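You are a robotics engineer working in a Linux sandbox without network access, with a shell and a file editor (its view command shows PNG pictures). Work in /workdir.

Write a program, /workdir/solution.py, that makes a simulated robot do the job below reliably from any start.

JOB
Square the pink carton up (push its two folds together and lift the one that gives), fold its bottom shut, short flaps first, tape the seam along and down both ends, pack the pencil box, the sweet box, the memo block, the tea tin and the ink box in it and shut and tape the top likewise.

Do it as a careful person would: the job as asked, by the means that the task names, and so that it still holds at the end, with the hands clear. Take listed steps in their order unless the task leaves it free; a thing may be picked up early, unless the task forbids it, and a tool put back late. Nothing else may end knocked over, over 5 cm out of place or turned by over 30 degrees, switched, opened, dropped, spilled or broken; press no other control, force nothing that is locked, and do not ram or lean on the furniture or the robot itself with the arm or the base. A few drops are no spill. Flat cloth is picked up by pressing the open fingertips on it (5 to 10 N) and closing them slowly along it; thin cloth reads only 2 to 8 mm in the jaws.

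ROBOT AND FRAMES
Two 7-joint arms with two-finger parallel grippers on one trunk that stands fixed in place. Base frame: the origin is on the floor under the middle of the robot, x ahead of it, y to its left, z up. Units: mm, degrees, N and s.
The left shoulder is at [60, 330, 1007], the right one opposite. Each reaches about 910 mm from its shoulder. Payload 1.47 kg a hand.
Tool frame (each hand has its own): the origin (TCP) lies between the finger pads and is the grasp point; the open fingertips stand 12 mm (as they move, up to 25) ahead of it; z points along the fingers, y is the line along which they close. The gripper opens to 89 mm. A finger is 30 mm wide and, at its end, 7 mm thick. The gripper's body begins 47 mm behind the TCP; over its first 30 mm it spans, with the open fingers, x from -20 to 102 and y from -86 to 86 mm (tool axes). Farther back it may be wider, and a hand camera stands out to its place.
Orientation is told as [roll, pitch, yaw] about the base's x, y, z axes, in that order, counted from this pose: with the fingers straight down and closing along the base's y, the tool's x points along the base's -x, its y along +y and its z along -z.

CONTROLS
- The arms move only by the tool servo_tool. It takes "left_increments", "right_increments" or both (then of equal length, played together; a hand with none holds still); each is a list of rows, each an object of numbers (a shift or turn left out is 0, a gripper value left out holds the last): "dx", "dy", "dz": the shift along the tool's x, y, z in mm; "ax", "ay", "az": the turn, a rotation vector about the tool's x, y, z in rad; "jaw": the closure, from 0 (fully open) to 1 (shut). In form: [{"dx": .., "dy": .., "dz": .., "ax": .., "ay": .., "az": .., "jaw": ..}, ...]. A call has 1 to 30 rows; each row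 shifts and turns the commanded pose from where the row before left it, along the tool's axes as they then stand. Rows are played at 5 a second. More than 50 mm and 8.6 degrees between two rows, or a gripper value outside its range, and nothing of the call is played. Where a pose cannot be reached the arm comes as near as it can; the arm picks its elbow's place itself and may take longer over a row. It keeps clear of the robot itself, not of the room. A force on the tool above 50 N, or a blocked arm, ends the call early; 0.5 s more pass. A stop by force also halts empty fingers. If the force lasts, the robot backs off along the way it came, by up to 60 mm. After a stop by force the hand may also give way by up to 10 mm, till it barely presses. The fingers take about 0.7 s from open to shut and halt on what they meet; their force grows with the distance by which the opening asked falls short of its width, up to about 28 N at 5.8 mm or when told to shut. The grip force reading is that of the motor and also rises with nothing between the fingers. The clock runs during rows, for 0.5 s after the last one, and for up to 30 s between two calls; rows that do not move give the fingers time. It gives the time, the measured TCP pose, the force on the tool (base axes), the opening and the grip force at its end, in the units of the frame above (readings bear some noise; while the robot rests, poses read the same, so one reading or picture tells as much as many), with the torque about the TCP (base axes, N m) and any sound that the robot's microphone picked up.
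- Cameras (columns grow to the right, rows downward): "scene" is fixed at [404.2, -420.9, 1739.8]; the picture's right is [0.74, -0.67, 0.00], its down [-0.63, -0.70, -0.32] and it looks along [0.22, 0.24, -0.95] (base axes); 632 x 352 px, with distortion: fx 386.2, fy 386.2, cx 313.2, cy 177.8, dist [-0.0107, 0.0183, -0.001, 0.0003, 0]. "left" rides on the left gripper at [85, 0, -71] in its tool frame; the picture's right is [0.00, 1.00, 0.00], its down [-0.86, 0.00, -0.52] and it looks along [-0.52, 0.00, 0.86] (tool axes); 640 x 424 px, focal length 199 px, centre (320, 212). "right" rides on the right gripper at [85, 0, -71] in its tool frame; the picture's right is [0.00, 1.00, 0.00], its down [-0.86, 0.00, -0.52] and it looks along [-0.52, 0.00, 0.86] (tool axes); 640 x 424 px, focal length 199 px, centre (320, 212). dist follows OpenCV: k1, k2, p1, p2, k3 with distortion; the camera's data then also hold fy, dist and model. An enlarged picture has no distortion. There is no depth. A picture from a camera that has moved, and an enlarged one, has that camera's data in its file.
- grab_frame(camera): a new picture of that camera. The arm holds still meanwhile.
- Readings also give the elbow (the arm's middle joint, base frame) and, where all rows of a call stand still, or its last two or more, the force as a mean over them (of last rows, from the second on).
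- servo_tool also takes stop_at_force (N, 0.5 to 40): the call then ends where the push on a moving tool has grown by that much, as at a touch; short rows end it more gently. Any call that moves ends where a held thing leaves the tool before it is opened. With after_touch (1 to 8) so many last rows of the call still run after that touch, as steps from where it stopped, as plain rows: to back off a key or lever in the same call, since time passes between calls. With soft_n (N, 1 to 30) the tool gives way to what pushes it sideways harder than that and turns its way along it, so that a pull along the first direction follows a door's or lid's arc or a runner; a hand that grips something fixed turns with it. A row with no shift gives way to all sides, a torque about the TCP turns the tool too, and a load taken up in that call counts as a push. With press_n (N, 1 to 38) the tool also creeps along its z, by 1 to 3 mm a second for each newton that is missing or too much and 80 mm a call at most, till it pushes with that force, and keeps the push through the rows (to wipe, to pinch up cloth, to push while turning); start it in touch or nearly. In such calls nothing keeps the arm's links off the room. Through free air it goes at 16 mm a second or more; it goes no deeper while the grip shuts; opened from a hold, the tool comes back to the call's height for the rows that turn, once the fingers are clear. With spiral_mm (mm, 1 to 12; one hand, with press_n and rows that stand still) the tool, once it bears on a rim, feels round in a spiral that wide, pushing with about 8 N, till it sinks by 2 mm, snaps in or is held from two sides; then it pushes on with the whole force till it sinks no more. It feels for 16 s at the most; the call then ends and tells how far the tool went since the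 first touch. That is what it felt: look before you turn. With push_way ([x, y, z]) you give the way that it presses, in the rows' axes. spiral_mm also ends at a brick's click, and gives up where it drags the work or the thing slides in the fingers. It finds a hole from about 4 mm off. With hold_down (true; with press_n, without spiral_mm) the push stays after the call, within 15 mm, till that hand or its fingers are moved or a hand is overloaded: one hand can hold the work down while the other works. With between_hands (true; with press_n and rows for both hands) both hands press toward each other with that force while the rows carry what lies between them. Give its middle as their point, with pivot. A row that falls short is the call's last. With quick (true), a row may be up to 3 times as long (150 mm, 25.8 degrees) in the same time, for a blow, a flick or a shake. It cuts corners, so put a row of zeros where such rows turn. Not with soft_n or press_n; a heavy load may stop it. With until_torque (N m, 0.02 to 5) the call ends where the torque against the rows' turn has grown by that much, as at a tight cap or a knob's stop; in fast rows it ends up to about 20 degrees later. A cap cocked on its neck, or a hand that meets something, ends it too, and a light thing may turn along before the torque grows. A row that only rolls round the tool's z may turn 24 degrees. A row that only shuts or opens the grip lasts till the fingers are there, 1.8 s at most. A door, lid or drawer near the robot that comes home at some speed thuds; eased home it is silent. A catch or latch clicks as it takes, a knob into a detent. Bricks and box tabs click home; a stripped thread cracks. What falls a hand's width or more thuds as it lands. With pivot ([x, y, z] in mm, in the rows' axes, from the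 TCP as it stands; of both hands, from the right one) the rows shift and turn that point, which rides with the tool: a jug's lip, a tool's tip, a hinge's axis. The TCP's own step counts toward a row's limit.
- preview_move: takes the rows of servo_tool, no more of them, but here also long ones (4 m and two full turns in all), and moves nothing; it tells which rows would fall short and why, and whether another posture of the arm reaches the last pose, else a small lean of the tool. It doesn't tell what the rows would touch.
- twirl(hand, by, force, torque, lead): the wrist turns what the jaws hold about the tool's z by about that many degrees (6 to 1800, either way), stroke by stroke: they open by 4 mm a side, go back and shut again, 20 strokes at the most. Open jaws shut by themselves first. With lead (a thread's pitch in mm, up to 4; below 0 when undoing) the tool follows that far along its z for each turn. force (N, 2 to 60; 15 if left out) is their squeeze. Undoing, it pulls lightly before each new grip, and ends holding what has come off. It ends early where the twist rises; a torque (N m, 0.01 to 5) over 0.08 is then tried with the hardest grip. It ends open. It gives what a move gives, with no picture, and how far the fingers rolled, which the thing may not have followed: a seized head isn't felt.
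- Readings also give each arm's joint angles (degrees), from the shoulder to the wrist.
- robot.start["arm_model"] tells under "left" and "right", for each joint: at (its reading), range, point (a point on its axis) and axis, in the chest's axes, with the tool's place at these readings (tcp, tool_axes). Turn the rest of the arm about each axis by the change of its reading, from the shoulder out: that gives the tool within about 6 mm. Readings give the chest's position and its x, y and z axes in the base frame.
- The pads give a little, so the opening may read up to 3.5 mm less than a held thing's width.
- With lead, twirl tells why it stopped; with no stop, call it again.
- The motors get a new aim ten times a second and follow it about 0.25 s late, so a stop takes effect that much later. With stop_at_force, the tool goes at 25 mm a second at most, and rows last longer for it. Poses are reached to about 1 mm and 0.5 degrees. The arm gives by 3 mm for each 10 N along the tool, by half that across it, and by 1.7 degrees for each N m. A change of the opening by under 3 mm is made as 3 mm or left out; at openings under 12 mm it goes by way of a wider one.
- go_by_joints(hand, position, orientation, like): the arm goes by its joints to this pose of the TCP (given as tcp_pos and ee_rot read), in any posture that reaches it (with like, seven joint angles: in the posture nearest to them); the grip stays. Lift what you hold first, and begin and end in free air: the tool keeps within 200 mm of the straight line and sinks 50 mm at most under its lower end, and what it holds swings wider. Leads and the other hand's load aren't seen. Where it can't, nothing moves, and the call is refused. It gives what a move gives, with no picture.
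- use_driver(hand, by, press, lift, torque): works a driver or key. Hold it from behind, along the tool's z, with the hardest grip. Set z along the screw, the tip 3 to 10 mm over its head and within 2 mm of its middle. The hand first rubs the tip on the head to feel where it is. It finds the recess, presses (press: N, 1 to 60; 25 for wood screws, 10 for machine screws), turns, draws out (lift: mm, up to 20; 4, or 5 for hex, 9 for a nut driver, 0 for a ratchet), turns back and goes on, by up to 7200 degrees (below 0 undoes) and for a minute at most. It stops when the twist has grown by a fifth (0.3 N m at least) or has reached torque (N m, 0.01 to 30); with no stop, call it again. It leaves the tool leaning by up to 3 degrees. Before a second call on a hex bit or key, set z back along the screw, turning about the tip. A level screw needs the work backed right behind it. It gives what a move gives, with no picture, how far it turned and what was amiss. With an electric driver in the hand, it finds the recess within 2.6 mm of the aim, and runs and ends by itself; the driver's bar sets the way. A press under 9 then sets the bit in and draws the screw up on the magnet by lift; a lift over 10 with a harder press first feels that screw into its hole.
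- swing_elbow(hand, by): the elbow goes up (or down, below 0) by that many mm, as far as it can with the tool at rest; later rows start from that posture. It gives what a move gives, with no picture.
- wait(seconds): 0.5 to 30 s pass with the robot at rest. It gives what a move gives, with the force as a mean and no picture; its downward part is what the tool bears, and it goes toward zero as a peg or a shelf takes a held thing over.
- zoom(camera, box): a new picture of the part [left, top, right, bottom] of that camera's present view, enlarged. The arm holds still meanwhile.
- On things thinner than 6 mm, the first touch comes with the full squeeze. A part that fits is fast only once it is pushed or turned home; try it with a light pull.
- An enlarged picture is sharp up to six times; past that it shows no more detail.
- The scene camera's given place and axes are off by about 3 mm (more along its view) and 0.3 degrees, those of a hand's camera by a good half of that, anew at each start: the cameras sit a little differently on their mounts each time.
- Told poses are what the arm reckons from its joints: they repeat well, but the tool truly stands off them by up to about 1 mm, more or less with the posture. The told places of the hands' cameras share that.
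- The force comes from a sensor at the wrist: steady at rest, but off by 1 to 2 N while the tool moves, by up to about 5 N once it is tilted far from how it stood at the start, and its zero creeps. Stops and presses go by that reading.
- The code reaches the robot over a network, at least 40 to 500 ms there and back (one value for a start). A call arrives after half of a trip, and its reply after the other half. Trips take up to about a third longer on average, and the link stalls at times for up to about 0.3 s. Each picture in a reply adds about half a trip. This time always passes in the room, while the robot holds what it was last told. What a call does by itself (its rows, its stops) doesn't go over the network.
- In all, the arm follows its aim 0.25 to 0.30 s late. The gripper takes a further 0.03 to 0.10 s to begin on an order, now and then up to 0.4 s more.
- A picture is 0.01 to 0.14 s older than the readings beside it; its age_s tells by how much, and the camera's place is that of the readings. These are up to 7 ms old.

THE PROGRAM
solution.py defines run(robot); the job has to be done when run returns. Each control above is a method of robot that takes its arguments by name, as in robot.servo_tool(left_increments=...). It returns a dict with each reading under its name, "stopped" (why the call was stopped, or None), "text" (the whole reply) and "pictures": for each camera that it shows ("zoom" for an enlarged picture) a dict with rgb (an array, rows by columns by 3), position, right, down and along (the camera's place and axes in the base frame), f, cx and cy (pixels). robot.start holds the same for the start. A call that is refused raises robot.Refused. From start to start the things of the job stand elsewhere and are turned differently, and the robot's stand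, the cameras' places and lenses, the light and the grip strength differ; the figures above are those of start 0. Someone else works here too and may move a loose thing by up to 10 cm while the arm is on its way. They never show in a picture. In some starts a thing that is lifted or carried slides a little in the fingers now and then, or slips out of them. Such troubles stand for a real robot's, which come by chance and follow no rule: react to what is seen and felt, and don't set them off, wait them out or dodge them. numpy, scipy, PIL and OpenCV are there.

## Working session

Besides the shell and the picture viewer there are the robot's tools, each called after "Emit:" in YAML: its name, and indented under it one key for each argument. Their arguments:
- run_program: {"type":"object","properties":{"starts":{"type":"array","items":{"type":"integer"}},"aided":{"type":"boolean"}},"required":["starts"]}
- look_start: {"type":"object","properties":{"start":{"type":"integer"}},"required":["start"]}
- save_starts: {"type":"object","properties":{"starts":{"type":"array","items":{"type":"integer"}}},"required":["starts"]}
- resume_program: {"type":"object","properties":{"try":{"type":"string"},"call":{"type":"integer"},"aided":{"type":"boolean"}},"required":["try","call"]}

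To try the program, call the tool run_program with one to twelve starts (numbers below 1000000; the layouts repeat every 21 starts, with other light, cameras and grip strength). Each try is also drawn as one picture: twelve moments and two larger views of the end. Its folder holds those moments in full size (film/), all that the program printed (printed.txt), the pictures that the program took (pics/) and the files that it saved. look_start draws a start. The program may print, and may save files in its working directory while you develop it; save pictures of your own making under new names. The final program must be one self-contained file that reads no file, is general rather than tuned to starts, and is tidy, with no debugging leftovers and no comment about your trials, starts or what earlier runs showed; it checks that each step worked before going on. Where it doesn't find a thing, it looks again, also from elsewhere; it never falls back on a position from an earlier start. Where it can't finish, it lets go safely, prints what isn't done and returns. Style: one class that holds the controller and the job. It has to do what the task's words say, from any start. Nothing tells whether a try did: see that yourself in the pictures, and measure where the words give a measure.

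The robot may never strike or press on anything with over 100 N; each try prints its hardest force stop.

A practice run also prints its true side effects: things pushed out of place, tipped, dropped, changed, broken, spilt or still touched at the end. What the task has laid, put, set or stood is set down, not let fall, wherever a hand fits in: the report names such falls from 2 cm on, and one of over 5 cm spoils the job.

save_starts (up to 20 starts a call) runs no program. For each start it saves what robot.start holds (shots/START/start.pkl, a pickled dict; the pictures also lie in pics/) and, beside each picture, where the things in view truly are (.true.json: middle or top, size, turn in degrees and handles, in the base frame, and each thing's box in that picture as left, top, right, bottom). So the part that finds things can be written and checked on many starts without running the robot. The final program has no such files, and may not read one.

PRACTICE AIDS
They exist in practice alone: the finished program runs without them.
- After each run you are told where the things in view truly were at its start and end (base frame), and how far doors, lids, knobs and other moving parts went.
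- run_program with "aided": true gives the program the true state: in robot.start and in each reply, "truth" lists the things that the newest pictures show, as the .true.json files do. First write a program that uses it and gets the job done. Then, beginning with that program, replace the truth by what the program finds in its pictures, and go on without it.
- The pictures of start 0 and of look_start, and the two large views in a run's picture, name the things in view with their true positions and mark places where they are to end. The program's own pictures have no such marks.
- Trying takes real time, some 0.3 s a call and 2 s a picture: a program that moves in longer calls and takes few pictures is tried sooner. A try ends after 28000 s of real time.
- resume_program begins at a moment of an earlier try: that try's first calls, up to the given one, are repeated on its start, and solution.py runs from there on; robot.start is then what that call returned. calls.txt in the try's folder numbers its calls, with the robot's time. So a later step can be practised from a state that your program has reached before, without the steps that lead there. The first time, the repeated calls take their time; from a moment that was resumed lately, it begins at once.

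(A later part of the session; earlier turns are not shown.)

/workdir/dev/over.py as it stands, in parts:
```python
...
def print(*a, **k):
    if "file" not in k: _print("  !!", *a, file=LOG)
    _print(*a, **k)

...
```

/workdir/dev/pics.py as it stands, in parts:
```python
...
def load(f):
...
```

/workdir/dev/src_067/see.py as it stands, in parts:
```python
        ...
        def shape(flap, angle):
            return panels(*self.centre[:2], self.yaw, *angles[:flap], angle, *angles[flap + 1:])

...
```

```bash
cd /workdir; cat src/head.py; sed -n 1,234p src/ctl.py
```

```text
"""Square up the pink carton, tape its bottom, pack five goods and tape its top.

Lengths are in mm and angles in degrees.  A pose is (TCP position, tool axes as
columns); a waypoint is a pose, with the wanted opening as an optional third item.
"""
import re
from collections import namedtuple
from contextlib import suppress
from functools import partial
from itertools import combinations, compress, product

import cv2
import numpy as np
from scipy.ndimage import map_coordinates, uniform_filter1d
from scipy.optimize import least_squares
from scipy.spatial.transform import Rotation

X, Y, Z = np.eye(3)
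SIDE = {"left": 1, "right": -1}
LEVEL_TOOL = np.diag([-1.0, 1.0, -1.0])     # tool axes at roll = pitch = yaw = 0
OPEN = 88.7
HAND_CAMERA = np.array([85.0, 0.0, -71.0])
TABLE = 740.0
ATTEMPTS = 7

# The carton, between the middles of its boards.
HALF_LONG, HALF_WIDE, FLAP = 106.5, 77.0, 74.0
SHORT_HINGE, LONG_HINGE = 47.0, 51.0        # from the middle of the walls
ON_FLAPS, ON_BOTTOM = 126.0, 52.5           # height of that middle over the table
LEFT_FOLD, RIGHT_FOLD = -105.0, 251.7       # lying flat, from the middle of the front wall

# Where the work is done: both arms reach all round the carton there.
FLAT_SPOT = np.array([630.0, -36.0, TABLE])
BOX_SPOT = np.array([608.0, -48.0, TABLE])
SEAM_SPOT = np.array([630.0, -48.0, TABLE])
PACKING_SPOT = np.array([598.0, -30.0, TABLE])
GUN_SPOT = np.array([625.0, -440.0, TABLE])
GOODS_AREA = np.array([[x, y, TABLE] for x in (480, 920) for y in (-200, 500)])
SEAM_YAW = -15.0
SPLAY = 48.0

GOODS = {"pencil box": (125, 40, 22), "sweet box": (78, 42, 26), "memo block": (52, 52, 30),
         "tea tin": (54, 54, 38), "ink box": (42, 42, 40)}
PALE_GOODS = ("pencil box", "sweet box", "memo block")

# Where the goods wait: x and the distance from the table's left edge, and the same for
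# a table too narrow for two rows.
PARKING = {"pencil box": ((728, 45), (728, 45)), "sweet box": ((548, 45), (548, 45)),
           "memo block": ((626, 45), (626, 45)), "tea tin": ((715, 130), (832, 45)),
           "ink box": ((560, 130), (893, 45))}

# In the carton's axes: where a good is set down, the hand's place then, the side that has
# room for its camera, and how far the good is pushed afterwards.  The hand only fits in
# near the middle, and the tall goods have to stay clear of the arcs of the short flaps.
PACKING = {
    "pencil box": ((-8, 0, 7.5), (-14, 0), (1, 0), (0, -48)),
    "sweet box": ((-25, 30, 7.5), (-25, 36), (0, -1), (-49, 0)),
    "memo block": ((24, 38, 7.5), (24, 36), (0, -1), (50, 0)),
    "tea tin": ((-2, 37, 3.5), (-2, 36), (0, -1), None),
    "ink box": ((-2, -44, 29.5), (-2, -38), (0, 1), None),
}

# Points on the outside of a hand, in its own axes.
HAND = np.array([[0, 80, -40], [0, -80, -40], [110, 0, -60], [110, 0, -93], [-58, 0, -78]]
                + [[x, y, z] for x in (-40, 40) for y in (-45, 45) for z in (-60, -130, -200)])

# Colours in the plane of log(red / green) and log(blue / green), seen from the table's
# colour: direction, its tolerance, and the least and the greatest distance.
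COLOURS = {"tape gun": (133, 22, 0.35, 3), "ink box": (62, 18, 0.28, 2), "tea tin": (6, 12, 0.27, 3),
           "memo block": (198, 28, 0.12, 1), "pencil box": (-89, 23, 0.16, 3)}

# The tape gun lying on its side: x along the handle to the head, z up, from the handle's middle.
GUN_HEIGHT = 29.0
GUN_SLANT = 42.0
GUN_GRIP = np.array([40.0, 4.0, GUN_SLANT])  # the TCP's x and z, and the hand's slant
HUB, HUB_RADIUS = np.array([130.5, 26.0, 25.0]), 35.5
ROLLER = np.array([234.0, -35.0, 0.0])
ROLLER_RADIUS = 12.0
GUN_GIVE = np.array([0.5, 1.7, 1.7])         # mm that the roller gives for each N
WALL_PUSH, TOP_PUSH = 6.5, 8.0              # N; tape only sticks under a firm roller

# The hand's way when it turns the gun over: from the handle's middle, height, and lean.
SOMERSAULT = ((-30, 31, 55), (0, 170, 25), (30, 268, -5), (30, 295, -35), (30, 290, -62), (40, 268, -62),
              (93, 243, -62), (130, 215, -60), (165, 175, -48), (192, 122, -35), (205, 37, -15))


# The camera's side of the hand, its lean that way, and the fingertips' place: from the good's
# middle toward that side, and over its bottom.
Grasp = namedtuple("Grasp", "way tilt offset height")


def vec(*items):
    return np.array(items, float)


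def sin(angle):
    return np.sin(np.radians(angle))


def cos(angle):
    return np.cos(np.radians(angle))


def unit(v):
    return np.asarray(v, float) / np.linalg.norm(v)


def heading(angle):
    return vec(cos(angle), sin(angle), 0)


def bearing(v):
    return np.degrees(np.arctan2(v[1], v[0]))


def wrap(angle, period=360):
    return (angle + period / 2) % period - period / 2


def turned(axis, angle):
    return Rotation.from_rotvec(unit(axis) * np.radians(angle)).as_matrix()


def tool_axes(z, x):
    """Axes with the fingers along z and the camera's side as near to x as can be."""
    z = unit(z)
    x = unit(x - z * (x @ z))
    return np.column_stack([x, np.cross(z, x), z])


def leaning(way, angle, camera):
    """Axes of a hand that points down and, by that angle, along a level way."""
    return tool_axes(-Z * cos(angle) + way * sin(angle), camera)


def tip_at(point, axes, edge=0.0, opening=30.0):
    """The pose that puts the fingertips, or their edge at tool x = edge, at a point."""
    swing = (opening / 2 - 8.2) / 55
    ahead = 25.5 - 55 * (1 - np.sqrt(1 - swing ** 2))
    return point - axes @ vec(edge, 0, ahead), axes


def raised(pose, by):
    return pose[0] + by * Z, pose[1]


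def drawn_back(pose, by):
    return pose[0] - by * pose[1][:, 2], pose[1]


def between(start, end, share):
    twist = Rotation.from_matrix(start[1].T @ end[1]).as_rotvec()
    axes = start[1] @ Rotation.from_rotvec(twist * share).as_matrix()
    return start[0] + (end[0] - start[0]) * share, axes


def steps(start, end, step, turn):
    """How many equal steps lead from one pose to another."""
    angle = np.degrees(Rotation.from_matrix(start[1].T @ end[1]).magnitude())
    return max(1, int(np.ceil(max(np.linalg.norm(end[0] - start[0]) / step, angle / turn))))


def project(picture, points):
    """The pixels of points, counted so that a pixel's middle is a whole number."""
    seen = (points - picture["position"]) @ np.column_stack(
        [picture["right"], picture["down"], picture["along"]])
    flat = seen[..., :2] / np.maximum(seen[..., 2:], 10)
    return picture["f"] * flat + vec(picture["cx"], picture["cy"]) - 0.5


def rays(picture, pixels):
    flat = (pixels + 0.5 - vec(picture["cx"], picture["cy"])) / picture["f"]
    ways = flat @ np.array([picture["right"], picture["down"]]) + picture["along"]
    return ways / np.linalg.norm(ways, axis=-1, keepdims=True)


def on_plane(picture, pixels, height):
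    """The points at a height that these pixels show."""
    ways = rays(picture, pixels)
    return picture["position"] + ways * ((height - picture["position"][2])
                                         / np.minimum(ways[..., 2:], -1e-3))


def prism(ring, rise):
    """The four-cornered side panels of a prism over a ring of points."""
    ahead = np.roll(ring, 1, axis=0)
    return np.stack([ring, ahead, ahead + rise, ring + rise], axis=1)


def oblong(length, width):
    return np.array([[1, 1, 0], [-1, 1, 0], [-1, -1, 0], [1, -1, 0]]) * vec(length, width, 0) / 2


def circle(radius):
    return radius * np.array([heading(angle) for angle in range(0, 360, 15)])


def solid(ring, height):
    """The panels of an upright solid, with a fan of them for its top."""
    top = ring + height * Z
    fan = np.stack([top, np.roll(top, 1, axis=0)] + 2 * [top * 0 + top.mean(axis=0)], axis=1)
    return np.concatenate([prism(ring, height * Z), fan])


def placed(panels, x, y, yaw):
    return panels @ turned(Z, yaw).T + vec(x, y, TABLE)


class CartonPacker:
    """The controller of both arms, the cameras' evaluation and the job itself."""

    def __init__(self, robot):
        self.robot = robot
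        self.state = robot.start
        self.model = robot.start["arm_model"]
        self.aim = {hand: self.pose(hand) for hand in SIDE}
        self.load = {hand: None for hand in SIDE}
        self.start_pose = dict(self.aim)
        self.mount = {camera: np.zeros(6) for camera in ("scene", *SIDE)}
        self.attempt, self.troubles = 0, (RuntimeError, ValueError, robot.Refused)
        self.table_edge = np.inf
        # The goods: place and yaw, size as they lie, and the left hand's grasp.
        self.goods, self.size, self.grasp = {}, dict(GOODS), None
        self.packed = []
        # The carton: its middle (lying, that of the front wall), yaw, and how far it is open.
        self.centre, self.yaw, self.angle = BOX_SPOT, -90.0, 0.0
        self.flaps, self.shape, self.look_again = None, None, None
        # The tape gun: where it was taken from, and how it sits in the right hand.
        self.gun_home = None
        self.grip, self.grip_error = GUN_GRIP, np.zeros(3)
        self.gun_tare, self.drift = None, np.zeros(3)

    # ---------------------------------------------------------------- readings

    def pose(self, hand):
        angles = Rotation.from_euler("xyz", self.state[hand + "_ee_rot"], degrees=True)
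        return vec(*self.state[hand + "_tcp_pos"]), angles.as_matrix() @ LEVEL_TOOL

    def force(self, hand):
        return vec(*self.state[hand + "_wrist_force"])

    def opening(self, hand):
        return self.state[hand + "_grip_width"]

    def shoulder(self, hand):
        return vec(60, 330 * SIDE[hand], TABLE)

    @staticmethod
    def require(condition, trouble):
        if not condition:
            raise RuntimeError(trouble)

    # -------------------------------------------------------------- kinematics

    def forward(self, hand, joints):
        """The tool's pose and each joint's point and axis at these joint angles."""
        model = self.model[hand]
        axes = np.array(model["axis"], float)
        axes /= np.linalg.norm(axes, axis=1, keepdims=True)
        turns = Rotation.from_rotvec(axes * np.radians(joints - model["at"])[:, None]).as_matrix()
        frame, shift = np.eye(3), vec(*self.state["chest position"])
        points, ways = [], []
        for point, axis, turn in zip(np.array(model["point"], float), axes, turns):
            points.append(frame @ point + shift)
            ways.append(frame @ axis)
            shift = shift + frame @ (point - turn @ point)
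            frame = frame @ turn
        tool = frame @ model["tcp"] + shift, frame @ np.array(model["tool_axes"]).T
        return tool, np.array(points), np.array(ways)

    def inverse(self, hand, pose, joints, rounds=25):
        """Joint angles near the given ones for a pose, and by how much they miss it."""
        low, high = (np.array(self.model[hand]["range"], float) + [4, -4]).T
        for _ in range(rounds):
            (position, axes), points, ways = self.forward(hand, joints)
            twist = Rotation.from_matrix(pose[1] @ axes.T).as_rotvec()
            error = np.r_[pose[0] - position, 200 * twist]
            miss = np.linalg.norm(error)
            if miss < 0.5:
                break
            error *= min(1, 100 / miss)
            jacobian = np.vstack([np.cross(ways, position - points).T, 200 * ways.T])
            for _ in range(2):
                gain = np.linalg.solve(jacobian @ jacobian.T + 100 * np.eye(6), error)
                moved = joints + np.degrees(jacobian.T @ gain)
                stuck = (moved < low) | (moved > high)
                if not stuck.any():
                    break
                jacobian[:, stuck] = 0
            joints = np.clip(moved, low, high)
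        return joints, miss

    def ease(self, hand, joints, path):
        """How well the arm follows a path from a posture: 65 at best, -100 or less if it cannot."""
        low, high = np.array(self.model[hand]["range"], float).T
        track = [joints]
        for start, end in zip(path, path[1:]):
            count = steps(start, end, 60, 15)
            for k in range(1, count + 1):
                joints, miss = self.inverse(hand, between(start, end, k / count), joints)
                if miss > 1.5:
                    return -100 - miss
                track.append(joints)
        track = np.array(track)
        room = np.minimum(track - low, high - track).min()
        wrist = max(0, track[:, 5].min(), -track[:, 5].max())
        stretch = max(0, 42 - track[:, 3].min())
        return (min(room, 35) + min(wrist, 30) - 2 * stretch - 0.1 * np.abs(track[:, 2]).max()
                - 0.2 * max(0, -track[:, 1].min() - 30))

    def best_posture(self, hand, path, wide=True):
        """(ease, joint angles at the start) of the posture that suits a path best."""
        uppers = [(10, 10, 0, 100)] + wide * [(-35, 35, 45, 110), (-60, 60, 80, 120)]
        wrists = [(0, 60)] + wide * [(80, 60), (-80, 60), (0, -40)]
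        best, tried = (-np.inf, None), []
        for upper in uppers:
            for wrist in wrists:
                for roll in (-110, 0, 110):
                    joints, miss = self.inverse(hand, path[0], vec(*upper, *wrist, roll), 40)
                    if miss > 1 or any(np.abs(joints - old).max() < 20 for old in tried):
                        continue
                    tried.append(joints)
                    ease = self.ease(hand, joints, path)
                    if ease > best[0]:
                        best = ease, joints
        return best

    # ------------------------------------------------------------------ motion

    def move(self, left=None, right=None, step=35.0, turn=7.0, touch=None, slack=25.0):
        """Play the hands' waypoints together; True if the force `touch` ended it early."""
        ways = {hand: way if isinstance(way, list) else [way]
                for hand, way in (("left", left), ("right", right)) if way is not None}
        rows = {hand: [] for hand in ways}
        last = {hand: self.aim[hand] for hand in ways}
        for index in range(max(map(len, ways.values()))):
            goals = {hand: way[min(index, len(way) - 1)] for hand, way in ways.items()}
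            count = max(steps(last[hand], goal, step, turn) for hand, goal in goals.items())
            for hand, goal in goals.items():
                rows[hand] += [between(last[hand], goal, k / count) + tuple(goal[2:])
                               for k in range(1, count + 1)]
                last[hand] = goal[:2]
        while any(rows.values()):
            wanted = dict(self.aim)
            stop = self.play({hand: rows[hand][:30] for hand in rows}, touch, slack)
            if not stop:
                rows = {hand: rows[hand][30:] for hand in rows}
            elif "held thing" not in stop:
                self.require(touch, "the hand met something on its way")
                return True
            else:
                # Empty fingers that spring back from a push also raise this stop.
                self.require(not any(self.lost(hand) for hand in SIDE), "a held thing slipped out")
                found = re.search(r"row (\d+)", stop)
                done = int(found.group(1)) - 1 if found else 0
                rest = {hand: rows[hand][done:] if hand in rows else [wanted[hand]]
                        for hand in SIDE}
                return self.move(step=min(1.5 * step, 45), turn=8, touch=touch, slack=slack, **rest)
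        return False

    def play(self, poses, touch, slack):
        """One servo call through these poses; returns why it was stopped, if it was."""
        arguments = {"stop_at_force": touch} if touch else {}
        for hand, way in poses.items():
            position, axes = self.aim[hand]
            rows = []
            for goal in way:
                shift = axes.T @ (goal[0] - position)
                twist = Rotation.from_matrix(axes.T @ goal[1]).as_rotvec()
                row = dict(zip(("dx", "dy", "dz", "ax", "ay", "az"), map(float, [*shift, *twist])))
                if len(goal) > 2:
                    row["jaw"] = float(np.clip(1 - goal[2] / OPEN, 0, 1))
                rows.append(row)
                position, axes = goal[:2]
            arguments[hand + "_increments"] = rows
            self.aim[hand] = position, axes
        self.state = self.robot.servo_tool(**arguments)
        stop = self.state["stopped"]
        for hand in SIDE:
            if stop or f"{hand} hand out of reach" in self.state["text"]:
                short = np.linalg.norm(self.aim[hand][0] - self.pose(hand)[0])
                self.aim[hand] = self.pose(hand)
                self.require(stop or short < slack, f"the {hand} hand cannot reach its aim")
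        return stop

    def settle(self, hand):
        """In free air the hand is where it is aimed: drop what stops have added up."""
        self.aim[hand] = self.pose(hand)

    def jaws(self, hand, opening):
        row = {"jaw": float(np.clip(1 - opening / OPEN, 0, 1))}
        self.state = self.robot.servo_tool(**{hand + "_increments": [row]})
        return self.opening(hand)

    def lost(self, hand):
        return self.load[hand] is not None and self.opening(hand) < 12

    def wait(self, seconds):
        self.state = self.robot.wait(seconds=seconds)

    def jump(self, hand, pose, joints):
        angles = Rotation.from_matrix(pose[1] @ LEVEL_TOOL).as_euler("xyz", degrees=True)
        self.state = self.robot.go_by_joints(hand=hand, position=pose[0].tolist(),
                                             orientation=angles.tolist(), like=joints.tolist())
        self.settle(hand)

    def rest_pose(self, hand, axes=None):
        if axes is None:
            axes = tool_axes(-Z, SIDE[hand] * Y)
        return vec(400, 420 * SIDE[hand], TABLE + 350), axes

    def prepare(self, hand, path, plain=False):
        """Make sure that the arm can follow a path, changing its posture aside if need be."""
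        joints = vec(*self.state[hand + "_joint angles"])
        direct = self.ease(hand, joints, [self.aim[hand]] + path)
        if direct > 50:
            return
        aside = self.rest_pose(hand, path[0][1])
        ease, joints = self.best_posture(hand, [aside] + path, wide=not plain)
        if plain and ease < 0:
            ease, joints = self.best_posture(hand, [aside] + path)
        self.require(max(ease, direct) > -100, f"the {hand} arm cannot follow the way")
        if ease > direct + 8:
            self.rise(hand)
            self.move(**{hand: (aside[0], self.aim[hand][1])}, step=45, slack=200)
            self.jump(hand, aside, joints)

    def rise(self, hand):
        """Lift a hand over all that stands on the table, drawing it in if the arm is stretched."""
        position, axes = self.aim[hand]
        if position[2] < TABLE + 240:
            out = (position - self.shoulder(hand)) * (1, 1, 0)
            high = vec(*position[:2], TABLE + 250) - unit(out) * max(0, np.linalg.norm(out) - 640)
            self.move(**{hand: (high, axes)}, step=45, slack=80)

    def go_to_rest(self, hands=SIDE):
        for hand in hands:
            pose = self.rest_pose(hand)
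            if steps(self.pose(hand), pose, 10, 5) > 1:
                self.rise(hand)
                self.jump(hand, pose, self.best_posture(hand, [pose], wide=False)[1])
```

```bash
cd /workdir; sed -n '/v011_sight_good_l/,/== END/p' runs/067_start93/log.txt | cut -c1-220 | head -60; sed -n 45,54p runs/067_start93/calls.txt | cut -c1-250; ls runs/067_start93/film runs/067_start93/pics | head -40; tail -15 runs/067_start93/printed.txt | cut -c1-200
```

```text
  > v011_sight_good_l ink[630, 25]15 e[0, 0]0 
48 t86 pick:1172 L L[0, -1, 1] R[0, 0, 0] w62/89
49 t89 pick:1173 L L[0, 0, 0] R[0, 0, 0] w62/89
50 t91 pick:1174 L L[0, 0, 0] R[0, 0, 0] w41/89
51 t96 stand_at:1251 L L[0, 0, 0] R[0, 0, 0] w41/89
52 t97 lower:1179 L L[0, 0, 0] R[0, 0, 0] w41/89 STOP row 4 (left hand): 
  at clear_table:1286 park:1269 stand_at:1253
  > 12fail front[627, -196, 742] yaw-75 tilt0 in[584, -207, 818] tube2 B[l0 r-0 f0 b0] T[l0 r-0 f0 b0] 
  !! Attempt 1 to move the goods aside failed: something is in the way
57 t100 back_off:1923 L L[0, 0, 1] R[0, 0, 0] w41/89
58 t102 back_off:1923 L L[0, 0, -1] R[0, 0, 0] w41/89
59 t104 back_off:1923 L L[0, 0, -1] R[0, 0, 0] w41/89
60 t105 let_go:1186 R L[0, 0, 0] R[0, 0, 0] w41/89
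61 t106 back_off:1923 R L[0, 0, 0] R[0, 0, 0] w41/89
62 t108 back_off:1923 R L[0, 0, 0] R[0, 0, 0] w41/89
63 t110 back_off:1923 R L[0, 0, 0] R[0, 0, 0] w41/89
64 t114 stand_at:1251 L L[0, 0, 0] R[0, 0, 0] w41/89
65 t116 lower:1179 L L[0, 0, 0] R[0, 0, 0] w41/89 STOP row 5 (left hand): 
  !! Attempt 2 to move the goods aside failed: something is in the way
66 t117 back_off:1923 L L[0, 0, 0] R[0, 0, 0] w41/89
67 t120 back_off:1923 L L[-1, 0, -1] R[0, 0, 0] w41/89
68 t123 back_off:1923 L L[0, 0, 0] R[0, 0, 0] w41/89
69 t124 let_go:1186 R L[0, 0, 0] R[0, 0, 0] w41/89
70 t125 back_off:1923 R L[-1, 0, 0] R[0, 0, 0] w41/89
71 t126 back_off:1923 R L[0, 0, 0] R[0, 0, 0] w41/89 | right OOR: row 1 (row 1: the arm is stretched; short by 16.0 mm and 0.0 degrees)
72 t127 back_off:1923 R L[0, 0, 0] R[0, 0, 0] w41/89 | right OOR: row 1 (row 1: the arm is stretched; short by 18.0 mm and 0.0 degrees)
73 t130 stand_at:1251 L L[0, 0, 0] R[0, 0, 0] w41/89
74 t132 lower:1179 L L[0, 0, 0] R[0, 0, 0] w41/89 STOP row 5 (left hand): 
  !! Attempt 3 to move the goods aside failed: something is in the way
75 t133 back_off:1923 L L[0, 0, 0] R[0, 0, 0] w41/89
76 t136 back_off:1923 L L[0, 0, -1] R[0, 0, 0] w41/89
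77 t138 back_off:1923 L L[-1, 0, 0] R[0, 0, 0] w41/89
78 t138 let_go:1186 R L[0, 0, 0] R[0, 0, 0] w41/89
79 t139 back_off:1923 R L[0, 0, 0] R[0, 0, 0] w41/89 | right OOR: row 1 (row 1: the arm is stretched; short by 14.0 mm and 0.0 degrees)
80 t140 back_off:1923 R L[-1, 0, 0] R[-1, 0, 0] w41/89 | right OOR: row 1 (row 1: the arm is stretched; short by 16.0 mm and 0.0 degrees)
81 t141 back_off:1923 R L[-1, 0, 0] R[0, 0, 0] w41/89 | right OOR: row 1 (row 1: the arm is stretched; short by 17.0 mm and 0.0 degrees)
82 t145 stand_at:1251 L L[0, 0, 0] R[0, 0, 0] w41/89
83 t146 lower:1179 L L[0, 0, 0] R[0, 0, 0] w41/89 STOP row 5 (left hand): 
  !! Attempt 4 to move the goods aside failed: something is in the way
84 t147 back_off:1923 L L[-1, 0, 0] R[0, 0, 0] w41/89
85 t150 back_off:1923 L L[0, 0, 0] R[0, 0, 0] w41/89
86 t152 back_off:1923 L L[0, 0, -1] R[0, 0, 0] w41/89
87 t153 let_go:1186 R L[0, 0, -1] R[0, 0, 0] w41/89
88 t154 back_off:1923 R L[-1, 0, -1] R[0, 0, 0] w41/89 | right OOR: row 1 (row 1: the arm is stretched; short by 14.0 mm and 0.0 degrees)
89 t155 back_off:1923 R L[0, 0, -1] R[0, 0, 0] w41/89 | right OOR: row 1 (row 1: the arm is stretched; short by 17.0 mm and 0.0 degrees)
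90 t156 back_off:1923 R L[0, 0, -1] R[0, 0, 0] w41/89 | right OOR: row 1 (row 1: the arm is stretched; short by 17.0 mm and 0.0 degrees)
91 t160 stand_at:1251 L L[0, 0, -1] R[0, 0, 0] w41/89
92 t162 lower:1179 L L[0, 0, 0] R[0, 0, 0] w41/89 STOP row 5 (left hand): 
  !! Attempt 5 to move the goods aside failed: something is in the way
93 t163 back_off:1923 L L[0, 0, 0] R[0, 0, 0] w41/89
94 t166 back_off:1923 L L[0, 0, 0] R[0, 0, 0] w41/89
95 t168 back_off:1923 L L[0, 0, 0] R[0, 0, 0] w41/89
96 t170 let_go:1186 R L[0, 0, -1] R[0, 0, 0] w41/89
97 t170 back_off:1923 R L[0, 0, -1] R[0, 0, 0] w41/89 | right OOR: row 1 (row 1: the arm is stretched; short by 14.0 mm and 0.0 degrees)
98 t171 back_off:1923 R L[0, 0, 0] R[0, 0, 0] w41/89 | right OOR: row 1 (row 1: the arm is stretched; short by 16.0 mm and 0.0 degrees)
99 t172 back_off:1923 R L[0, 0, 0] R[0, 0, 0] w41/89 | right OOR: row 1 (row 1: the arm is stretched; short by 17.0 mm and 0.0 degrees)
100 t177 stand_at:1251 L L[0, 0, 0] R[0, 0, 0] w41/89
101 t178 lower:1179 L L[0, 0, 0] R[0, 0, 0] w41/89 STOP row 5 (left hand): 
  !! Attempt 6 to move the goods aside failed: something is in the way
102 t179 back_off:1923 L L[0, 0, 1] R[0, 0, 0] w41/89
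45 80.6 s servo_tool
46 84.4 s servo_tool
47 84.6 s zoom
48 86.4 s servo_tool
49 88.9 s servo_tool
50 90.9 s servo_tool
51 95.7 s servo_tool
52 97.2 s servo_tool
53 97.4 s grab_frame
54 97.8 s grab_frame
runs/067_start93/film:
00_0s.png
01_16s.png
02_35s.png
03_56s.png
04_75s.png
05_96s.png
06_104s.png
07_124s.png
08_145s.png
09_171s.png
10_205s.png
11_227s.png

runs/067_start93/pics:
000_left.json
000_left.png
000_right.json
000_right.png
000_scene.json
000_scene.png
005_zoom.json
005_zoom.png
009_zoom.json
009_zoom.png
010_zoom.json
010_zoom.png
014_zoom.json
014_zoom.png
015_zoom.json
015_zoom.png
018_zoom.json
018_zoom.png
019_zoom.json
019_zoom.png
023_zoom.json
023_zoom.png
024_zoom.json
024_zoom.png
025_zoom.json
Attempt 1 to move the goods aside failed: something is in the way
Attempt 2 to move the goods aside failed: something is in the way
Attempt 3 to move the goods aside failed: something is in the way
Attempt 4 to move the goods aside failed: something is in the way
Attempt 5 to move the goods aside failed: something is in the way
Attempt 6 to move the goods aside failed: something is in the way
Attempt 7 to move the goods aside failed: something is in the way
Not done: move the goods aside; open the carton; square the carton up; stand it bottom up; fold the bottom's short flaps; fold the bottom's long flaps; tape the bottom; tip it on one end; stand it upr
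```

```bash
cd /workdir; sed -n '/v088_sight_good_l/,/== END/p' runs/067_start106/log.txt | cut -c1-220 | head -50; cat dev/b.sh; ls dev; cat dev/overlay.py 2>/dev/null | head -150
```

```text
  > v088_sight_good_l ink[561, 268]180 e[1, 1]0 
412 t890 pick:1172 L L[1, 0, 0] R[0, 0, 0] w62/89
413 t892 pick:1173 L L[1, 0, 0] R[0, 0, 0] w62/89
414 t894 pick:1174 L L[1, 0, 0] R[0, 0, 0] w41/89
415 t898 pack:1844 L L[1, 0, -1] R[0, 0, 0] w41/89
417 t900 pack:1846 L L[1, 0, 0] R[0, 0, 0] w41/89
418 t905 lower:1179 L L[1, 0, 1] R[0, 0, 0] w41/89 STOP row 24 (left hand): 
  at pack:1852
  > 90fail front[596, -111, 792] yaw178 tilt90 in[599, -34, 748] tube91 B[l90 r90 f90 b90] T[l0 r0 f-42 b-44] 
  !! Attempt 1 to pack the ink box failed: something is in the way
423 t907 back_off:1923 L L[2, -1, 2] R[0, 0, 0] w41/89
424 t910 back_off:1923 L L[1, 0, -1] R[0, 0, 0] w41/89
425 t913 back_off:1923 L L[0, 0, 0] R[0, 0, 0] w41/89
426 t914 let_go:1186 R L[1, 0, -1] R[0, 0, 0] w41/89
427 t916 back_off:1923 R L[1, 0, -1] R[0, 0, 0] w41/89
428 t917 back_off:1923 R L[1, 0, 0] R[0, 0, 0] w41/89
429 t919 back_off:1923 R L[1, 0, -1] R[0, 0, 0] w41/89
430 t924 stand_at:1251 L L[1, 0, 0] R[0, 0, 0] w41/89
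431 t927 lower:1179 L L[1, 0, 0] R[0, 0, 0] w41/89 STOP row 9 (left hand): 
  !! Attempt 2 to pack the ink box failed: something is in the way
432 t928 back_off:1923 L L[1, 0, 0] R[0, 0, 0] w41/89
433 t931 back_off:1923 L L[1, 0, -1] R[0, 0, 0] w41/89
434 t932 back_off:1923 L L[1, 0, -1] R[0, 0, 0] w41/89
435 t933 let_go:1186 R L[1, 0, 0] R[0, 0, 0] w41/89
436 t935 back_off:1923 R L[1, 0, 0] R[0, 0, 0] w41/89
437 t935 back_off:1923 R L[2, 0, -1] R[0, 0, 0] w41/89 | right OOR: row 1 (row 1: the arm is stretched; short by 17.0 mm and 0.0 degrees)
438 t936 back_off:1923 R L[1, -1, -1] R[0, 0, 0] w41/89 | right OOR: row 1 (row 1: the arm is stretched; short by 18.0 mm and 0.0 degrees)
439 t940 stand_at:1251 L L[1, 0, 0] R[0, 0, 0] w41/89
440 t942 lower:1179 L L[1, 0, 0] R[0, 0, 0] w41/89 STOP row 9 (left hand): 
  !! Attempt 3 to pack the ink box failed: something is in the way
441 t943 back_off:1923 L L[1, -1, 0] R[0, 0, 0] w41/89
442 t946 back_off:1923 L L[1, 0, -1] R[0, 0, 0] w41/89
443 t948 back_off:1923 L L[1, 0, -1] R[0, 0, 0] w41/89
444 t949 let_go:1186 R L[1, 0, -1] R[0, 0, 0] w41/89
445 t950 back_off:1923 R L[1, 0, -1] R[0, 0, 0] w41/89 | right OOR: row 1 (row 1: the arm is stretched; short by 15.0 mm and 0.0 degrees)
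446 t950 back_off:1923 R L[1, 0, -1] R[0, 0, 0] w41/89 | right OOR: row 1 (row 1: the arm is stretched; short by 16.0 mm and 0.0 degrees)
447 t951 back_off:1923 R L[1, 0, 0] R[0, 0, 0] w41/89 | right OOR: row 1 (row 1: the arm is stretched; short by 16.0 mm and 0.0 degrees)
448 t954 stand_at:1251 L L[1, 0, 0] R[0, 0, 0] w41/89
449 t957 lower:1179 L L[1, 0, 0] R[0, 0, 0] w41/89 STOP row 9 (left hand): 
  !! Attempt 4 to pack the ink box failed: something is in the way
450 t958 back_off:1923 L L[1, 0, 1] R[0, 0, 0] w41/89
451 t961 back_off:1923 L L[2, 0, -1] R[0, 0, 0] w41/89
452 t962 back_off:1923 L L[1, 0, -1] R[0, 0, 0] w41/89
453 t963 let_go:1186 R L[1, 0, -1] R[0, 0, 0] w41/89
454 t964 back_off:1923 R L[1, 0, -1] R[0, 0, 0] w41/89 | right OOR: row 1 (row 1: the arm is stretched; short by 15.0 mm and 0.0 degrees)
455 t965 back_off:1923 R L[1, 0, -1] R[0, 0, 0] w41/89 | right OOR: row 1 (row 1: the arm is stretched; short by 16.0 mm and 0.0 degrees)
456 t966 back_off:1923 R L[1, 0, -1] R[0, 0, 0] w41/89 | right OOR: row 1 (row 1: the arm is stretched; short by 17.0 mm and 0.0 degrees)
457 t970 stand_at:1251 L L[1, 0, 0] R[0, 0, 0] w41/89
458 t972 lower:1179 L L[1, 0, 1] R[0, 0, 0] w41/89 STOP row 9 (left hand): 
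  !! Attempt 5 to pack the ink box failed: something is in the way
#!/bin/bash
# b.sh 'CFG dict'  -> development build;  b.sh final -> final build
cd /workdir
if [ "$1" = final ]; then cat src/head.py src/ctl.py src/see.py src/job.py src/tail.py > solution.py
else { cat src/head.py src/ctl.py src/see.py src/job.py; cat dev/model.py dev/over.py; [ -n "$2" ] && cat dev/$2; echo "CFG = dict($1)"; } > solution.py; fi
python3 -m py_compile solution.py
b.sh
col.py
cs.pkl
cs.py
e0.py
e1.py
e10.py
e11.py
e2.py
e3.py
e4.py
e5.py
e6.py
e7.py
e8.py
e9.py
f0.py
f1.py
g0.py
g1.py
g2.py
g3.py
g4.py
g5.py
iktape.py
keep.pkl
l.sh
lay.py
lf.py
lib.py
log.sh
mk.py
mk.sh
model.py
mont.py
off.py
over.py
pics.py
rect.py
s1.py
s2.py
s3.py
s4.py
s5.py
seeds.py
src_041
src_042
src_043
src_049
src_053
src_058
src_061
src_067
sum.sh
sw.pkl
sw.py
t1.py
t2.py
t3.py
t4.py
t5.py
t6.py
t_bleach.py
t_far.py
t_flip.py
t_grip.py
t_light.py
t_look.py
t_moved.py
t_reach.py
t_swing.py
t_x.py
tab.py
tail.py
vb.py
vc.py
vg.py
vg2.py
vs.sh
vst.py
x1.py
```

```bash
cd /workdir; python3 -c "
import cv2,numpy as np,pickle
a=cv2.imread('runs/067_start93/12fail_l.png');b=cv2.imread('runs/067_start106/90fail_l.png')
print(a.shape)
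h,w=a.shape[:2]
def c(a): return cv2.resize(a[int(h*.35):int(h*.85),int(w*.33):int(w*.67)],None,fx=3,fy=3,interpolation=cv2.INTER_CUBIC)
cv2.imwrite('m.png',np.hstack([c(a),c(b)]))
for f in ['runs/067_start93/12fail.pkl','runs/067_start106/90fail.pkl']:
    d=pickle.load(open(f,'rb'))
    print(type(d), list(d.keys())[:30] if isinstance(d,dict) else len(d))
"; cat dev/over.py | head -170
```

```text
(424, 640, 3)
<class 'dict'> ['cams', 'truth', 'centre', 'yaw', 'goods', 'poses']
<class 'dict'> ['cams', 'truth', 'centre', 'yaw', 'goods', 'poses']


# ======================================================== development overlay
import inspect, pickle, sys, time, traceback
LOG = open("log.txt", "w", buffering=1)
JOINTS = open("joints.txt", "w", buffering=1)
def log(*a): print(*a, file=LOG)
def r0(v): return [int(round(x)) for x in v]
SKIP = {"move", "play", "call", "jaws", "wait", "jump", "grab", "snap", "<lambda>", "<dictcomp>", "<listcomp>"}

class Spy:
    def __init__(s, robot):
        s.r, s.n, s.start, s.Refused, s.truth, s.quiet = robot, CFG.get("call", 0), dict(robot.start), robot.Refused, {}, False
        s.start.setdefault("arm_model", MODEL)
        s.note(robot.start)
        if "call" in CFG: s.start["pictures"] = {c: s.grab_frame(camera=c)["pictures"][c] for c in ("scene", "left", "right")}
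    def note(s, out):
        for t in out.get("truth") or []: s.truth[t["name"]] = t
    def __getattr__(s, name):
        f = getattr(s.r, name)
        def call(**kw):
            fr = inspect.currentframe().f_back
            while fr.f_code.co_name in SKIP: fr = fr.f_back
            where = f"{fr.f_code.co_name}:{fr.f_lineno}"
            try: out = f(**kw)
            except s.Refused as e:
                log("REFUSED", where, name, str(e)[:300]); s.n += 1; raise
            s.n += 1; s.note(out)
            if name in ("servo_tool", "wait", "go_by_joints"):
                txt = out["text"]; extra = ""
                for line in txt.split("\n"):
                    if re.search("heard|out of reach|short|near|itself", line): extra += " | " + line.strip().replace("hand out of reach, approached as far as the arm can", "OOR")[:110]
                print(s.n, where, r0(out["left_joint angles"]), r0(out["right_joint angles"]), r0(out["left_tcp_pos"]), r0(out["right_tcp_pos"]), file=JOINTS)
                hands = "".join(k[0].upper() for k in kw if k.endswith("increments")) or kw.get("hand", "w")[0]
                log(f"{s.n} t{out['t']:.0f} {where} {hands} L{r0(out['left_wrist_force'])} R{r0(out['right_wrist_force'])} w{out['left_grip_width']:.0f}/{out['right_grip_width']:.0f}"
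                    + (" STOP " + re.sub("stopped in |the force on the tool changed by as much.*", "", out["stopped"])[:70] if out["stopped"] else "") + extra)
            return out
        return call

class Dev(CartonPacker):
    def __init__(s, robot):
        super().__init__(Spy(robot)); s.k = 0; s.truth = s.robot.truth
    def snap(s, name, cams=("scene", "left", "right"), at=None, half=230):
        s.k += 1; pics = {}
        for cam in cams:
            out = s.robot.grab_frame(camera=cam); pics[cam] = out["pictures"][cam]
        if at is not None:
            p = pics.get("scene") or s.scenecam
            d = at - np.array(p["position"]); z = d @ np.array(p["along"])
            u, v, h = p["cx"] + p["f"] * (d @ np.array(p["right"])) / z, p["cy"] + p["f"] * (d @ np.array(p["down"])) / z, p["f"] * half / z
            box = [int(max(0, u - h * 1.3)), int(max(0, v - h)), int(min(631, u + h * 1.3)), int(min(351, v + h))]
            pics["zoom"] = s.robot.zoom(camera="scene", box=box)["pictures"]["zoom"]
        if "scene" in pics: s.scenecam = pics["scene"]
        tag = f"{s.k:02d}{name}"
        for cam, p in pics.items():
            if cam != "scene" or at is None: cv2.imwrite(f"{tag}_{cam[0]}.png", p["rgb"][..., ::-1])
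        meta = {c: {k: v for k, v in p.items() if k != "rgb"} for c, p in pics.items()}
        pickle.dump(dict(cams=meta, truth=dict(s.truth), centre=s.centre, yaw=s.yaw, goods=dict(s.goods),
                         poses={h: s.pose(h) for h in SIDE}), open(tag + ".pkl", "wb"))
        log("  >", tag, s.brief())
    def brief(s):
        T = s.truth; o = ""
        if "pink carton" in T:
            t = T["pink carton"]; o += f"front{r0(t['centre'])} yaw{t['yaw']:.0f} tilt{t['tilt']:.0f} "
        if "pink carton inside" in T: o += f"in{r0(T['pink carton inside']['top'])} "
        if "pink carton left wall" in T: o += f"tube{T['pink carton left wall']['now']:.0f} "
        for end in ("bottom", "top"):
            o += end[0].upper() + "[" + " ".join(f"{w[0]}{T[n]['now']:.0f}" for w in ("left", "right", "front", "back") if (n := f"pink carton {w} {end} flap") in T) + "] "
        return o
    def peek(s, name): s.snap(name, ("scene",), at=s.centre + 90 * Z)

    def mount_error(s, pictures):
        s.k += 1; pickle.dump(pictures, open(f"cal{s.k}.pkl", "wb"))
        e = super().mount_error(pictures); log("  mount", np.round(e, 2)); return e
    def view(s, camera, points, margin=40):
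        p = super().view(camera, points, margin); s.k += 1
        fr = inspect.currentframe().f_back
        while fr.f_code.co_name in ("pink_sight", "fit_carton", "<listcomp>"): fr = fr.f_back
        tag = f"v{s.k:03d}_{fr.f_code.co_name}_{camera[0]}"; s.tag = tag
        cv2.imwrite(tag + ".png", p["rgb"][..., ::-1])
        args = {k: v for k, v in fr.f_locals.items() if k in ("name", "level", "short", "long", "middle", "yaw", "angle")}
        pickle.dump(dict(cam={k: p[k] for k in ("position", "right", "down", "along", "f", "cx", "cy")}, truth=dict(s.truth), args=args,
                         shape=s.shape, centre=s.centre, yaw=s.yaw, poses={h: s.pose(h) for h in SIDE}, goods=dict(s.goods), edge=s.table_edge, packed=list(s.packed)), open(tag + ".pkl", "wb"))
        return p

class Checked(Dev):
    """Runs on the real vision, and logs its error where the truth is given."""
    def good_error(s, name):
        if name not in s.goods: return name[:3] + " MISSED"
        o = f"{name[:3]}{r0(s.goods[name][0][:2])}{s.goods[name][1]:.0f}" + "!side" * (s.size[name] != GOODS[name])
        if name in s.truth:
            t = s.truth[name]; e = s.goods[name][0][:2] - t["centre"][:2]
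            o += f" e{r0(e)}{wrap(s.goods[name][1] - t['yaw'], 90) * (name != 'tea tin'):.0f}" + f" tilt{t['tilt']}" * (t["tilt"] > 5)
        return o
    def survey_goods(s):
        try: super().survey_goods()
        finally: log("  >", s.tag, "edge", s.table_edge, *[s.good_error(name) for name in GOODS if name not in s.packed])
    def sight_good(s, name, *a):
        seen = super().sight_good(name, *a); log("  >", s.tag, s.good_error(name), "" if seen else "MISSED"); return seen
    def front(s):
        t = s.truth["pink carton"]; return vec(*t["centre"][:2], TABLE), t["yaw"]
    def fit(s, *a):
        got = super().fit(*a); s.agreement = got[1]; return got
    def find_flat(s):
        super().find_flat(); o = ""
        if "pink carton" in s.truth: m, y = s.front(); o = f"e{r0((s.centre - m)[:2])}{s.yaw - y:.1f}"
        log("  >", s.tag, r0(s.centre[:2]), round(s.yaw), o)
    def look_at_tube(s, *a):
        super().look_at_tube(*a); o = ""
        if "pink carton" in s.truth: m, y = s.front(); o = f"e{r0((s.centre - m)[:2])}{s.yaw - y:.1f} {s.angle - s.truth['pink carton left wall']['now']:.1f}"
        log("  >", s.tag, r0(s.centre[:2]), round(s.yaw), "tube", round(s.angle), o, f"q{s.agreement:.2f}")
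    def look_at_end(s):
        super().look_at_end(); log("  >", s.tag, r0(s.centre[:2]), round(s.yaw), s.brief()[:50], f"q{s.agreement:.2f}")
    def still_there(s):
        got = super().still_there()
        if not got: log("  >", s.tag, "MOVED", s.brief())
        return got
    def look_at_box(s, *a):
        got = super().look_at_box(*a); o = ""
        if "pink carton" in s.truth:
            front, y = s.front(); yaw = s.yaw + wrap(y - s.yaw, 180); n = heading(yaw + 90); c = front + HALF_WIDE * n * np.sign(n @ (s.centre - front))
            o = f"e{r0((s.centre - c)[:2])}{s.yaw - yaw:.1f} " + s.brief()[s.brief().find("B["):]
        log("  >", s.tag, r0(s.centre[:2]), round(s.yaw), r0(got), o, f"q{s.agreement:.2f}")
        if s.packed and s.truth:
            T = s.truth; log("    in:", *[f"{n[:3]}{r0((T[n]['centre'] - s.centre) @ turned(Z, s.yaw))}{wrap(T[n]['yaw'] - s.yaw, 180):.0f}" + f"tilt{T[n]['tilt']:.0f}" * (T[n]["tilt"] > 3) for n in s.packed if n in T])
        return got
    def persist(s, name, step):
        i = [n for n, _ in s.steps_of_job()].index(name)
        if not CFG.get("from", 0) <= i <= CFG.get("to", 99): return True
        log(f"== STAGE {i} {name} after call {s.robot.n} centre {r0(s.centre[:2])} yaw {s.yaw:.0f}")
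        def logged():
            try: step()
            except Exception:
                log("  at", *[f"{f.name}:{f.lineno}" for f in traceback.extract_tb(sys.exc_info()[2])[1:-1]])
                if s.attempt < 3: s.snap("fail", at=s.centre + 90 * Z)
                raise
        return super().persist(name, logged)
    def gun_seen(s, p):
        got = super().gun_seen(p); t = s.truth.get("blue tape gun")
        log("  >", s.tag, got and (r0(got[0][:2]), round(got[1]), got[2]), got and t and f"e{r0(got[0][:2] - t['handles'][0][:2])}{got[1] - t['yaw']:.1f}"); return got
    def sight_grip(s):
        got = super().sight_grip(); t = s.truth.get("blue tape gun"); o = ""
        if t:
            p, R = s.pose("right"); G = R @ leaning(X, GUN_SLANT, X).T; g = vec(40, 0, 4)
            o = f"true handle {r0(G.T @ (t['handles'][0] - p) + g)} centre {r0(G.T @ (t['centre'] - p) + g - vec(94, 17.5, 0))}"
        log("  >", s.tag, None if got is None else np.round(got, 1), o); return got
    def press_roller(s, point, lean, normal, push, learn=True):
        f = super().press_roller(point, lean, normal, push, learn); a = heading(s.yaw)
        log(f"     k{-(point - s.centre) @ a:.0f} z{point[2]:.0f} lean{lean:.0f} f{f:.1f} drift {-s.drift @ a:.1f} {s.drift[2]:.1f} w{s.opening('right'):.1f}"); return f
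    def tape_runs(s, *a):
        got = super().tape_runs(*a); log("  >", s.tag, "tape", got); return got

_print = print
def print(*a, **k):
    if "file" not in k: _print("  !!", *a, file=LOG)
    _print(*a, **k)

def run(robot):
    d = Checked(robot)
    try:
        if "setup" in CFG: CFG["setup"](d)
        d.work()
        d.watch(d.sides()); d.snap("end", at=d.centre + 90 * Z)
        log("== END")
    except Exception as e:
        log(traceback.format_exc()[-900:]); print("CRASHED", repr(e))
```

View /workdir/m.png

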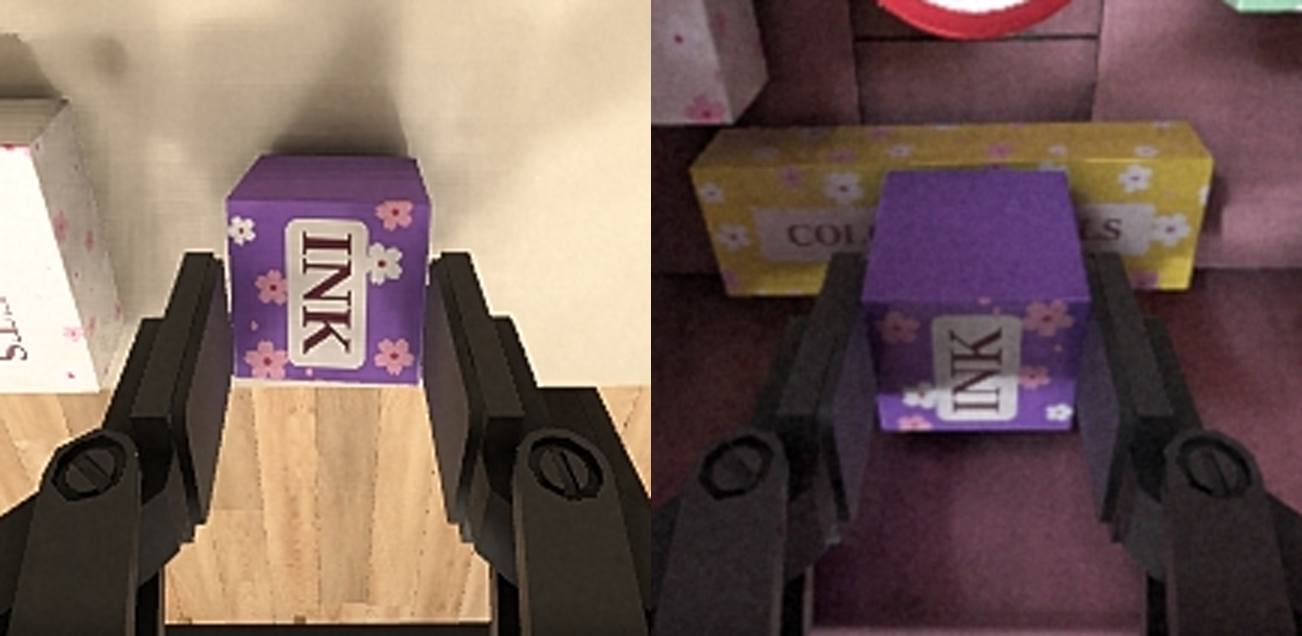

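```bash
cd /workdir; python3 -c "
import numpy as np,pickle
for f in ['runs/067_start93/12fail.pkl','runs/067_start106/90fail.pkl']:
    d=pickle.load(open(f,'rb'))
    t=[v for k,v in d['truth'].items() if 'ink box' in k][0]
    print(t, d['poses']['left'][0], np.round(d['poses']['left'][1],2))
"; cat dev/s4.py; grep -h "lower:" runs/06[5-7]*/log.txt | sed 's/.*STOP/STOP/' | sort | uniq -c | sort -k4n | head -50
```

```text
{'name': 'ink box', 'centre': [557.0, 265.0, 766.0], 'size': [42.0, 42.0, 40.0], 'yaw': 179.0, 'tilt': 16, 'foot_top_z': [740.0, 792.0]} [560.6 266.  810.7] [[ 1. -0. -0.]
 [-0. -1. -0.]
 [-0.  0. -1.]]
{'name': 'ink box', 'centre': [598.0, -78.0, 791.0], 'size': [42.0, 42.0, 40.0], 'yaw': 88.0, 'tilt': 6, 'foot_top_z': [769.0, 813.0]} [597.9 -73.4 822.9] [[ 0.04  1.   -0.  ]
 [ 1.   -0.04 -0.  ]
 [-0.    0.   -1.  ]]

def slip(row):
    def setup(d):
        d.table_edge = 395; d.angle = 90; d.centre, d.yaw = vec(636, -48, TABLE), -18
        d.mount["left"], d.mount["right"] = vec(-0.1, -0.35, 0.45, -0.11, -0.12, 0.09), vec(1.2, 1.41, 1.47, 0.02, -0.03, -0.04)
        d.goods = {name: (d.parking_spot(name), 0.0) for name in GOODS}
        d.gun_home = vec(642, -572, TABLE), 5.0
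        way, rows, last = d.gun_swing(*d.gun_home), [], d.aim["right"]
        for goal in way:
            n = steps(last, goal, 22, 7); rows += [between(last, goal, k / n) for k in range(1, n + 1)]; last = goal
        log("rows", len(rows), r0(rows[row][0]))
        d.move(right=rows[:row] + [rows[row] + (40,)], step=23, turn=7.5); d.wait(2)
        d.snap("fell", at=vec(680, -350, 780), half=300); log(d.truth["blue tape gun"])
        d.empty_hands()
        d.look_at_box(ON_FLAPS, 90, 53)
    return setup
      1 300 t657 lower:1117 L L[0, 0, 0] R[0, 0, 0] w39/89
      1 302 t658 lower:1117 L L[1, 0, 0] R[0, 0, 0] w39/89
      1 307 t793 lower:1179 L L[0, -1, 0] R[0, -1, 0] w37/89
      1 311 t663 lower:1179 L L[0, 0, 0] R[0, 0, 0] w39/89
      1 315 t717 lower:1179 L L[0, -1, 0] R[0, 0, 0] w39/89
      1 320 t747 lower:1117 L L[0, 0, -1] R[0, 0, 0] w39/89
      1 326 t728 lower:1117 L L[0, 0, -1] R[1, 0, -1] w38/89
      1 329 t722 lower:1117 L L[0, 0, 0] R[0, 0, 0] w41/89
      1 331 t728 lower:1117 L L[1, 0, 0] R[0, 0, 0] w41/89
      1 336 t868 lower:1179 L L[0, -1, 0] R[0, 0, -1] w40/89
      1 340 t724 lower:1179 L L[1, 0, 0] R[0, 0, 0] w41/89
      1 344 t783 lower:1117 L L[-1, 0, -1] R[-1, 0, 0] w39/89
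      1 344 t784 lower:1179 L L[0, -1, 0] R[0, -1, 0] w41/89
      1 346 t698 lower:1179 L L[0, 0, 0] R[0, 0, 0] w39/89
      1 349 t816 lower:1117 L L[0, 0, -1] R[0, 0, 0] w41/89
      1 355 t794 lower:1117 L L[0, 0, 0] R[1, 0, -1] w41/89
      1 361 t759 lower:1117 L L[1, -1, -1] R[1, -1, 0] w39/89
      1 363 t805 lower:1117 L L[0, 0, 0] R[0, 0, 0] w52/89
      1 363 t805 lower:1117 L L[1, 0, 0] R[0, 0, 0] w52/89
      1 366 t725 lower:1179 L L[0, 0, 0] R[0, 0, 0] w39/89
      1 367 t767 lower:1179 L L[0, 0, 0] R[0, 0, -1] w38/89
      1 368 t957 lower:1179 L L[0, -1, 0] R[0, 0, 0] w52/89
      1 369 t790 lower:1179 L L[0, 0, -1] R[0, 0, 0] w52/89
      1 369 t820 lower:1179 L L[0, 0, -1] R[2, 0, 2] w39/89
      1 370 t723 lower:1179 L L[0, 0, 0] R[0, 0, 0] w39/89
      1 373 t853 lower:1117 L L[-1, 1, -1] R[-1, -1, 1] w41/89
      1 374 t922 lower:1117 L L[0, 1, 0] R[0, 0, 0] w39/89
      1 375 t758 lower:1179 L L[1, -1, 0] R[1, 0, 0] w41/89
      1 376 t863 lower:1179 L L[0, 0, -1] R[0, 0, 0] w39/89
      1 378 t868 lower:1179 L L[0, 0, 0] R[0, 0, 0] w52/89
      1 378 t886 lower:1117 L L[0, 0, -1] R[0, -1, 0] w52/89
      1 382 t951 lower:1117 L L[1, 1, 0] R[0, 0, 0] w38/89
      1 386 t870 lower:1117 L L[0, 0, -1] R[0, 0, -2] w52/89
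      1 390 t820 lower:1117 L L[1, -1, -1] R[1, -1, 0] w41/89
      1 392 t827 lower:1179 L L[0, 0, 0] R[0, 0, -1] w37/89
      1 394 t879 lower:1117 L L[1, 0, 0] R[0, 0, 0] w53/89
      1 394 t880 lower:1117 L L[0, 0, 0] R[0, 0, 0] w53/89
      1 395 t785 lower:1179 L L[0, 0, 0] R[0, 0, 0] w41/89
      1 396 t829 lower:1179 L L[0, 0, 0] R[0, 1, -1] w41/89
      1 398 t887 lower:1179 L L[0, 1, -1] R[1, 0, 2] w41/89
      1 399 t788 lower:1179 L L[0, 0, 0] R[0, 0, 0] w41/89
      1 403 t870 lower:1179 L L[1, 0, -1] R[0, 0, 0] w53/89
      1 403 t997 lower:1117 L L[0, 1, 1] R[0, 0, 0] w41/89
      1 405 t932 lower:1179 L L[0, 0, -1] R[0, 0, 0] w41/89
      1 406 t830 lower:1179 L L[1, 0, -1] R[0, 1, 0] w52/89
      1 406 t937 lower:1117 L L[-1, 1, -1] R[-1, 0, 1] w52/89
      1 409 t961 lower:1117 L L[0, 1, -1] R[0, 0, 0] w53/89
      1 411 t1026 lower:1117 L L[0, 1, 0] R[0, 0, 0] w41/89
      1 413 t923 lower:1179 L L[0, 0, -1] R[0, -1, 0] w39/89
      1 421 t891 lower:1179 L L[0, 0, 0] R[0, 0, 0] w41/89
```

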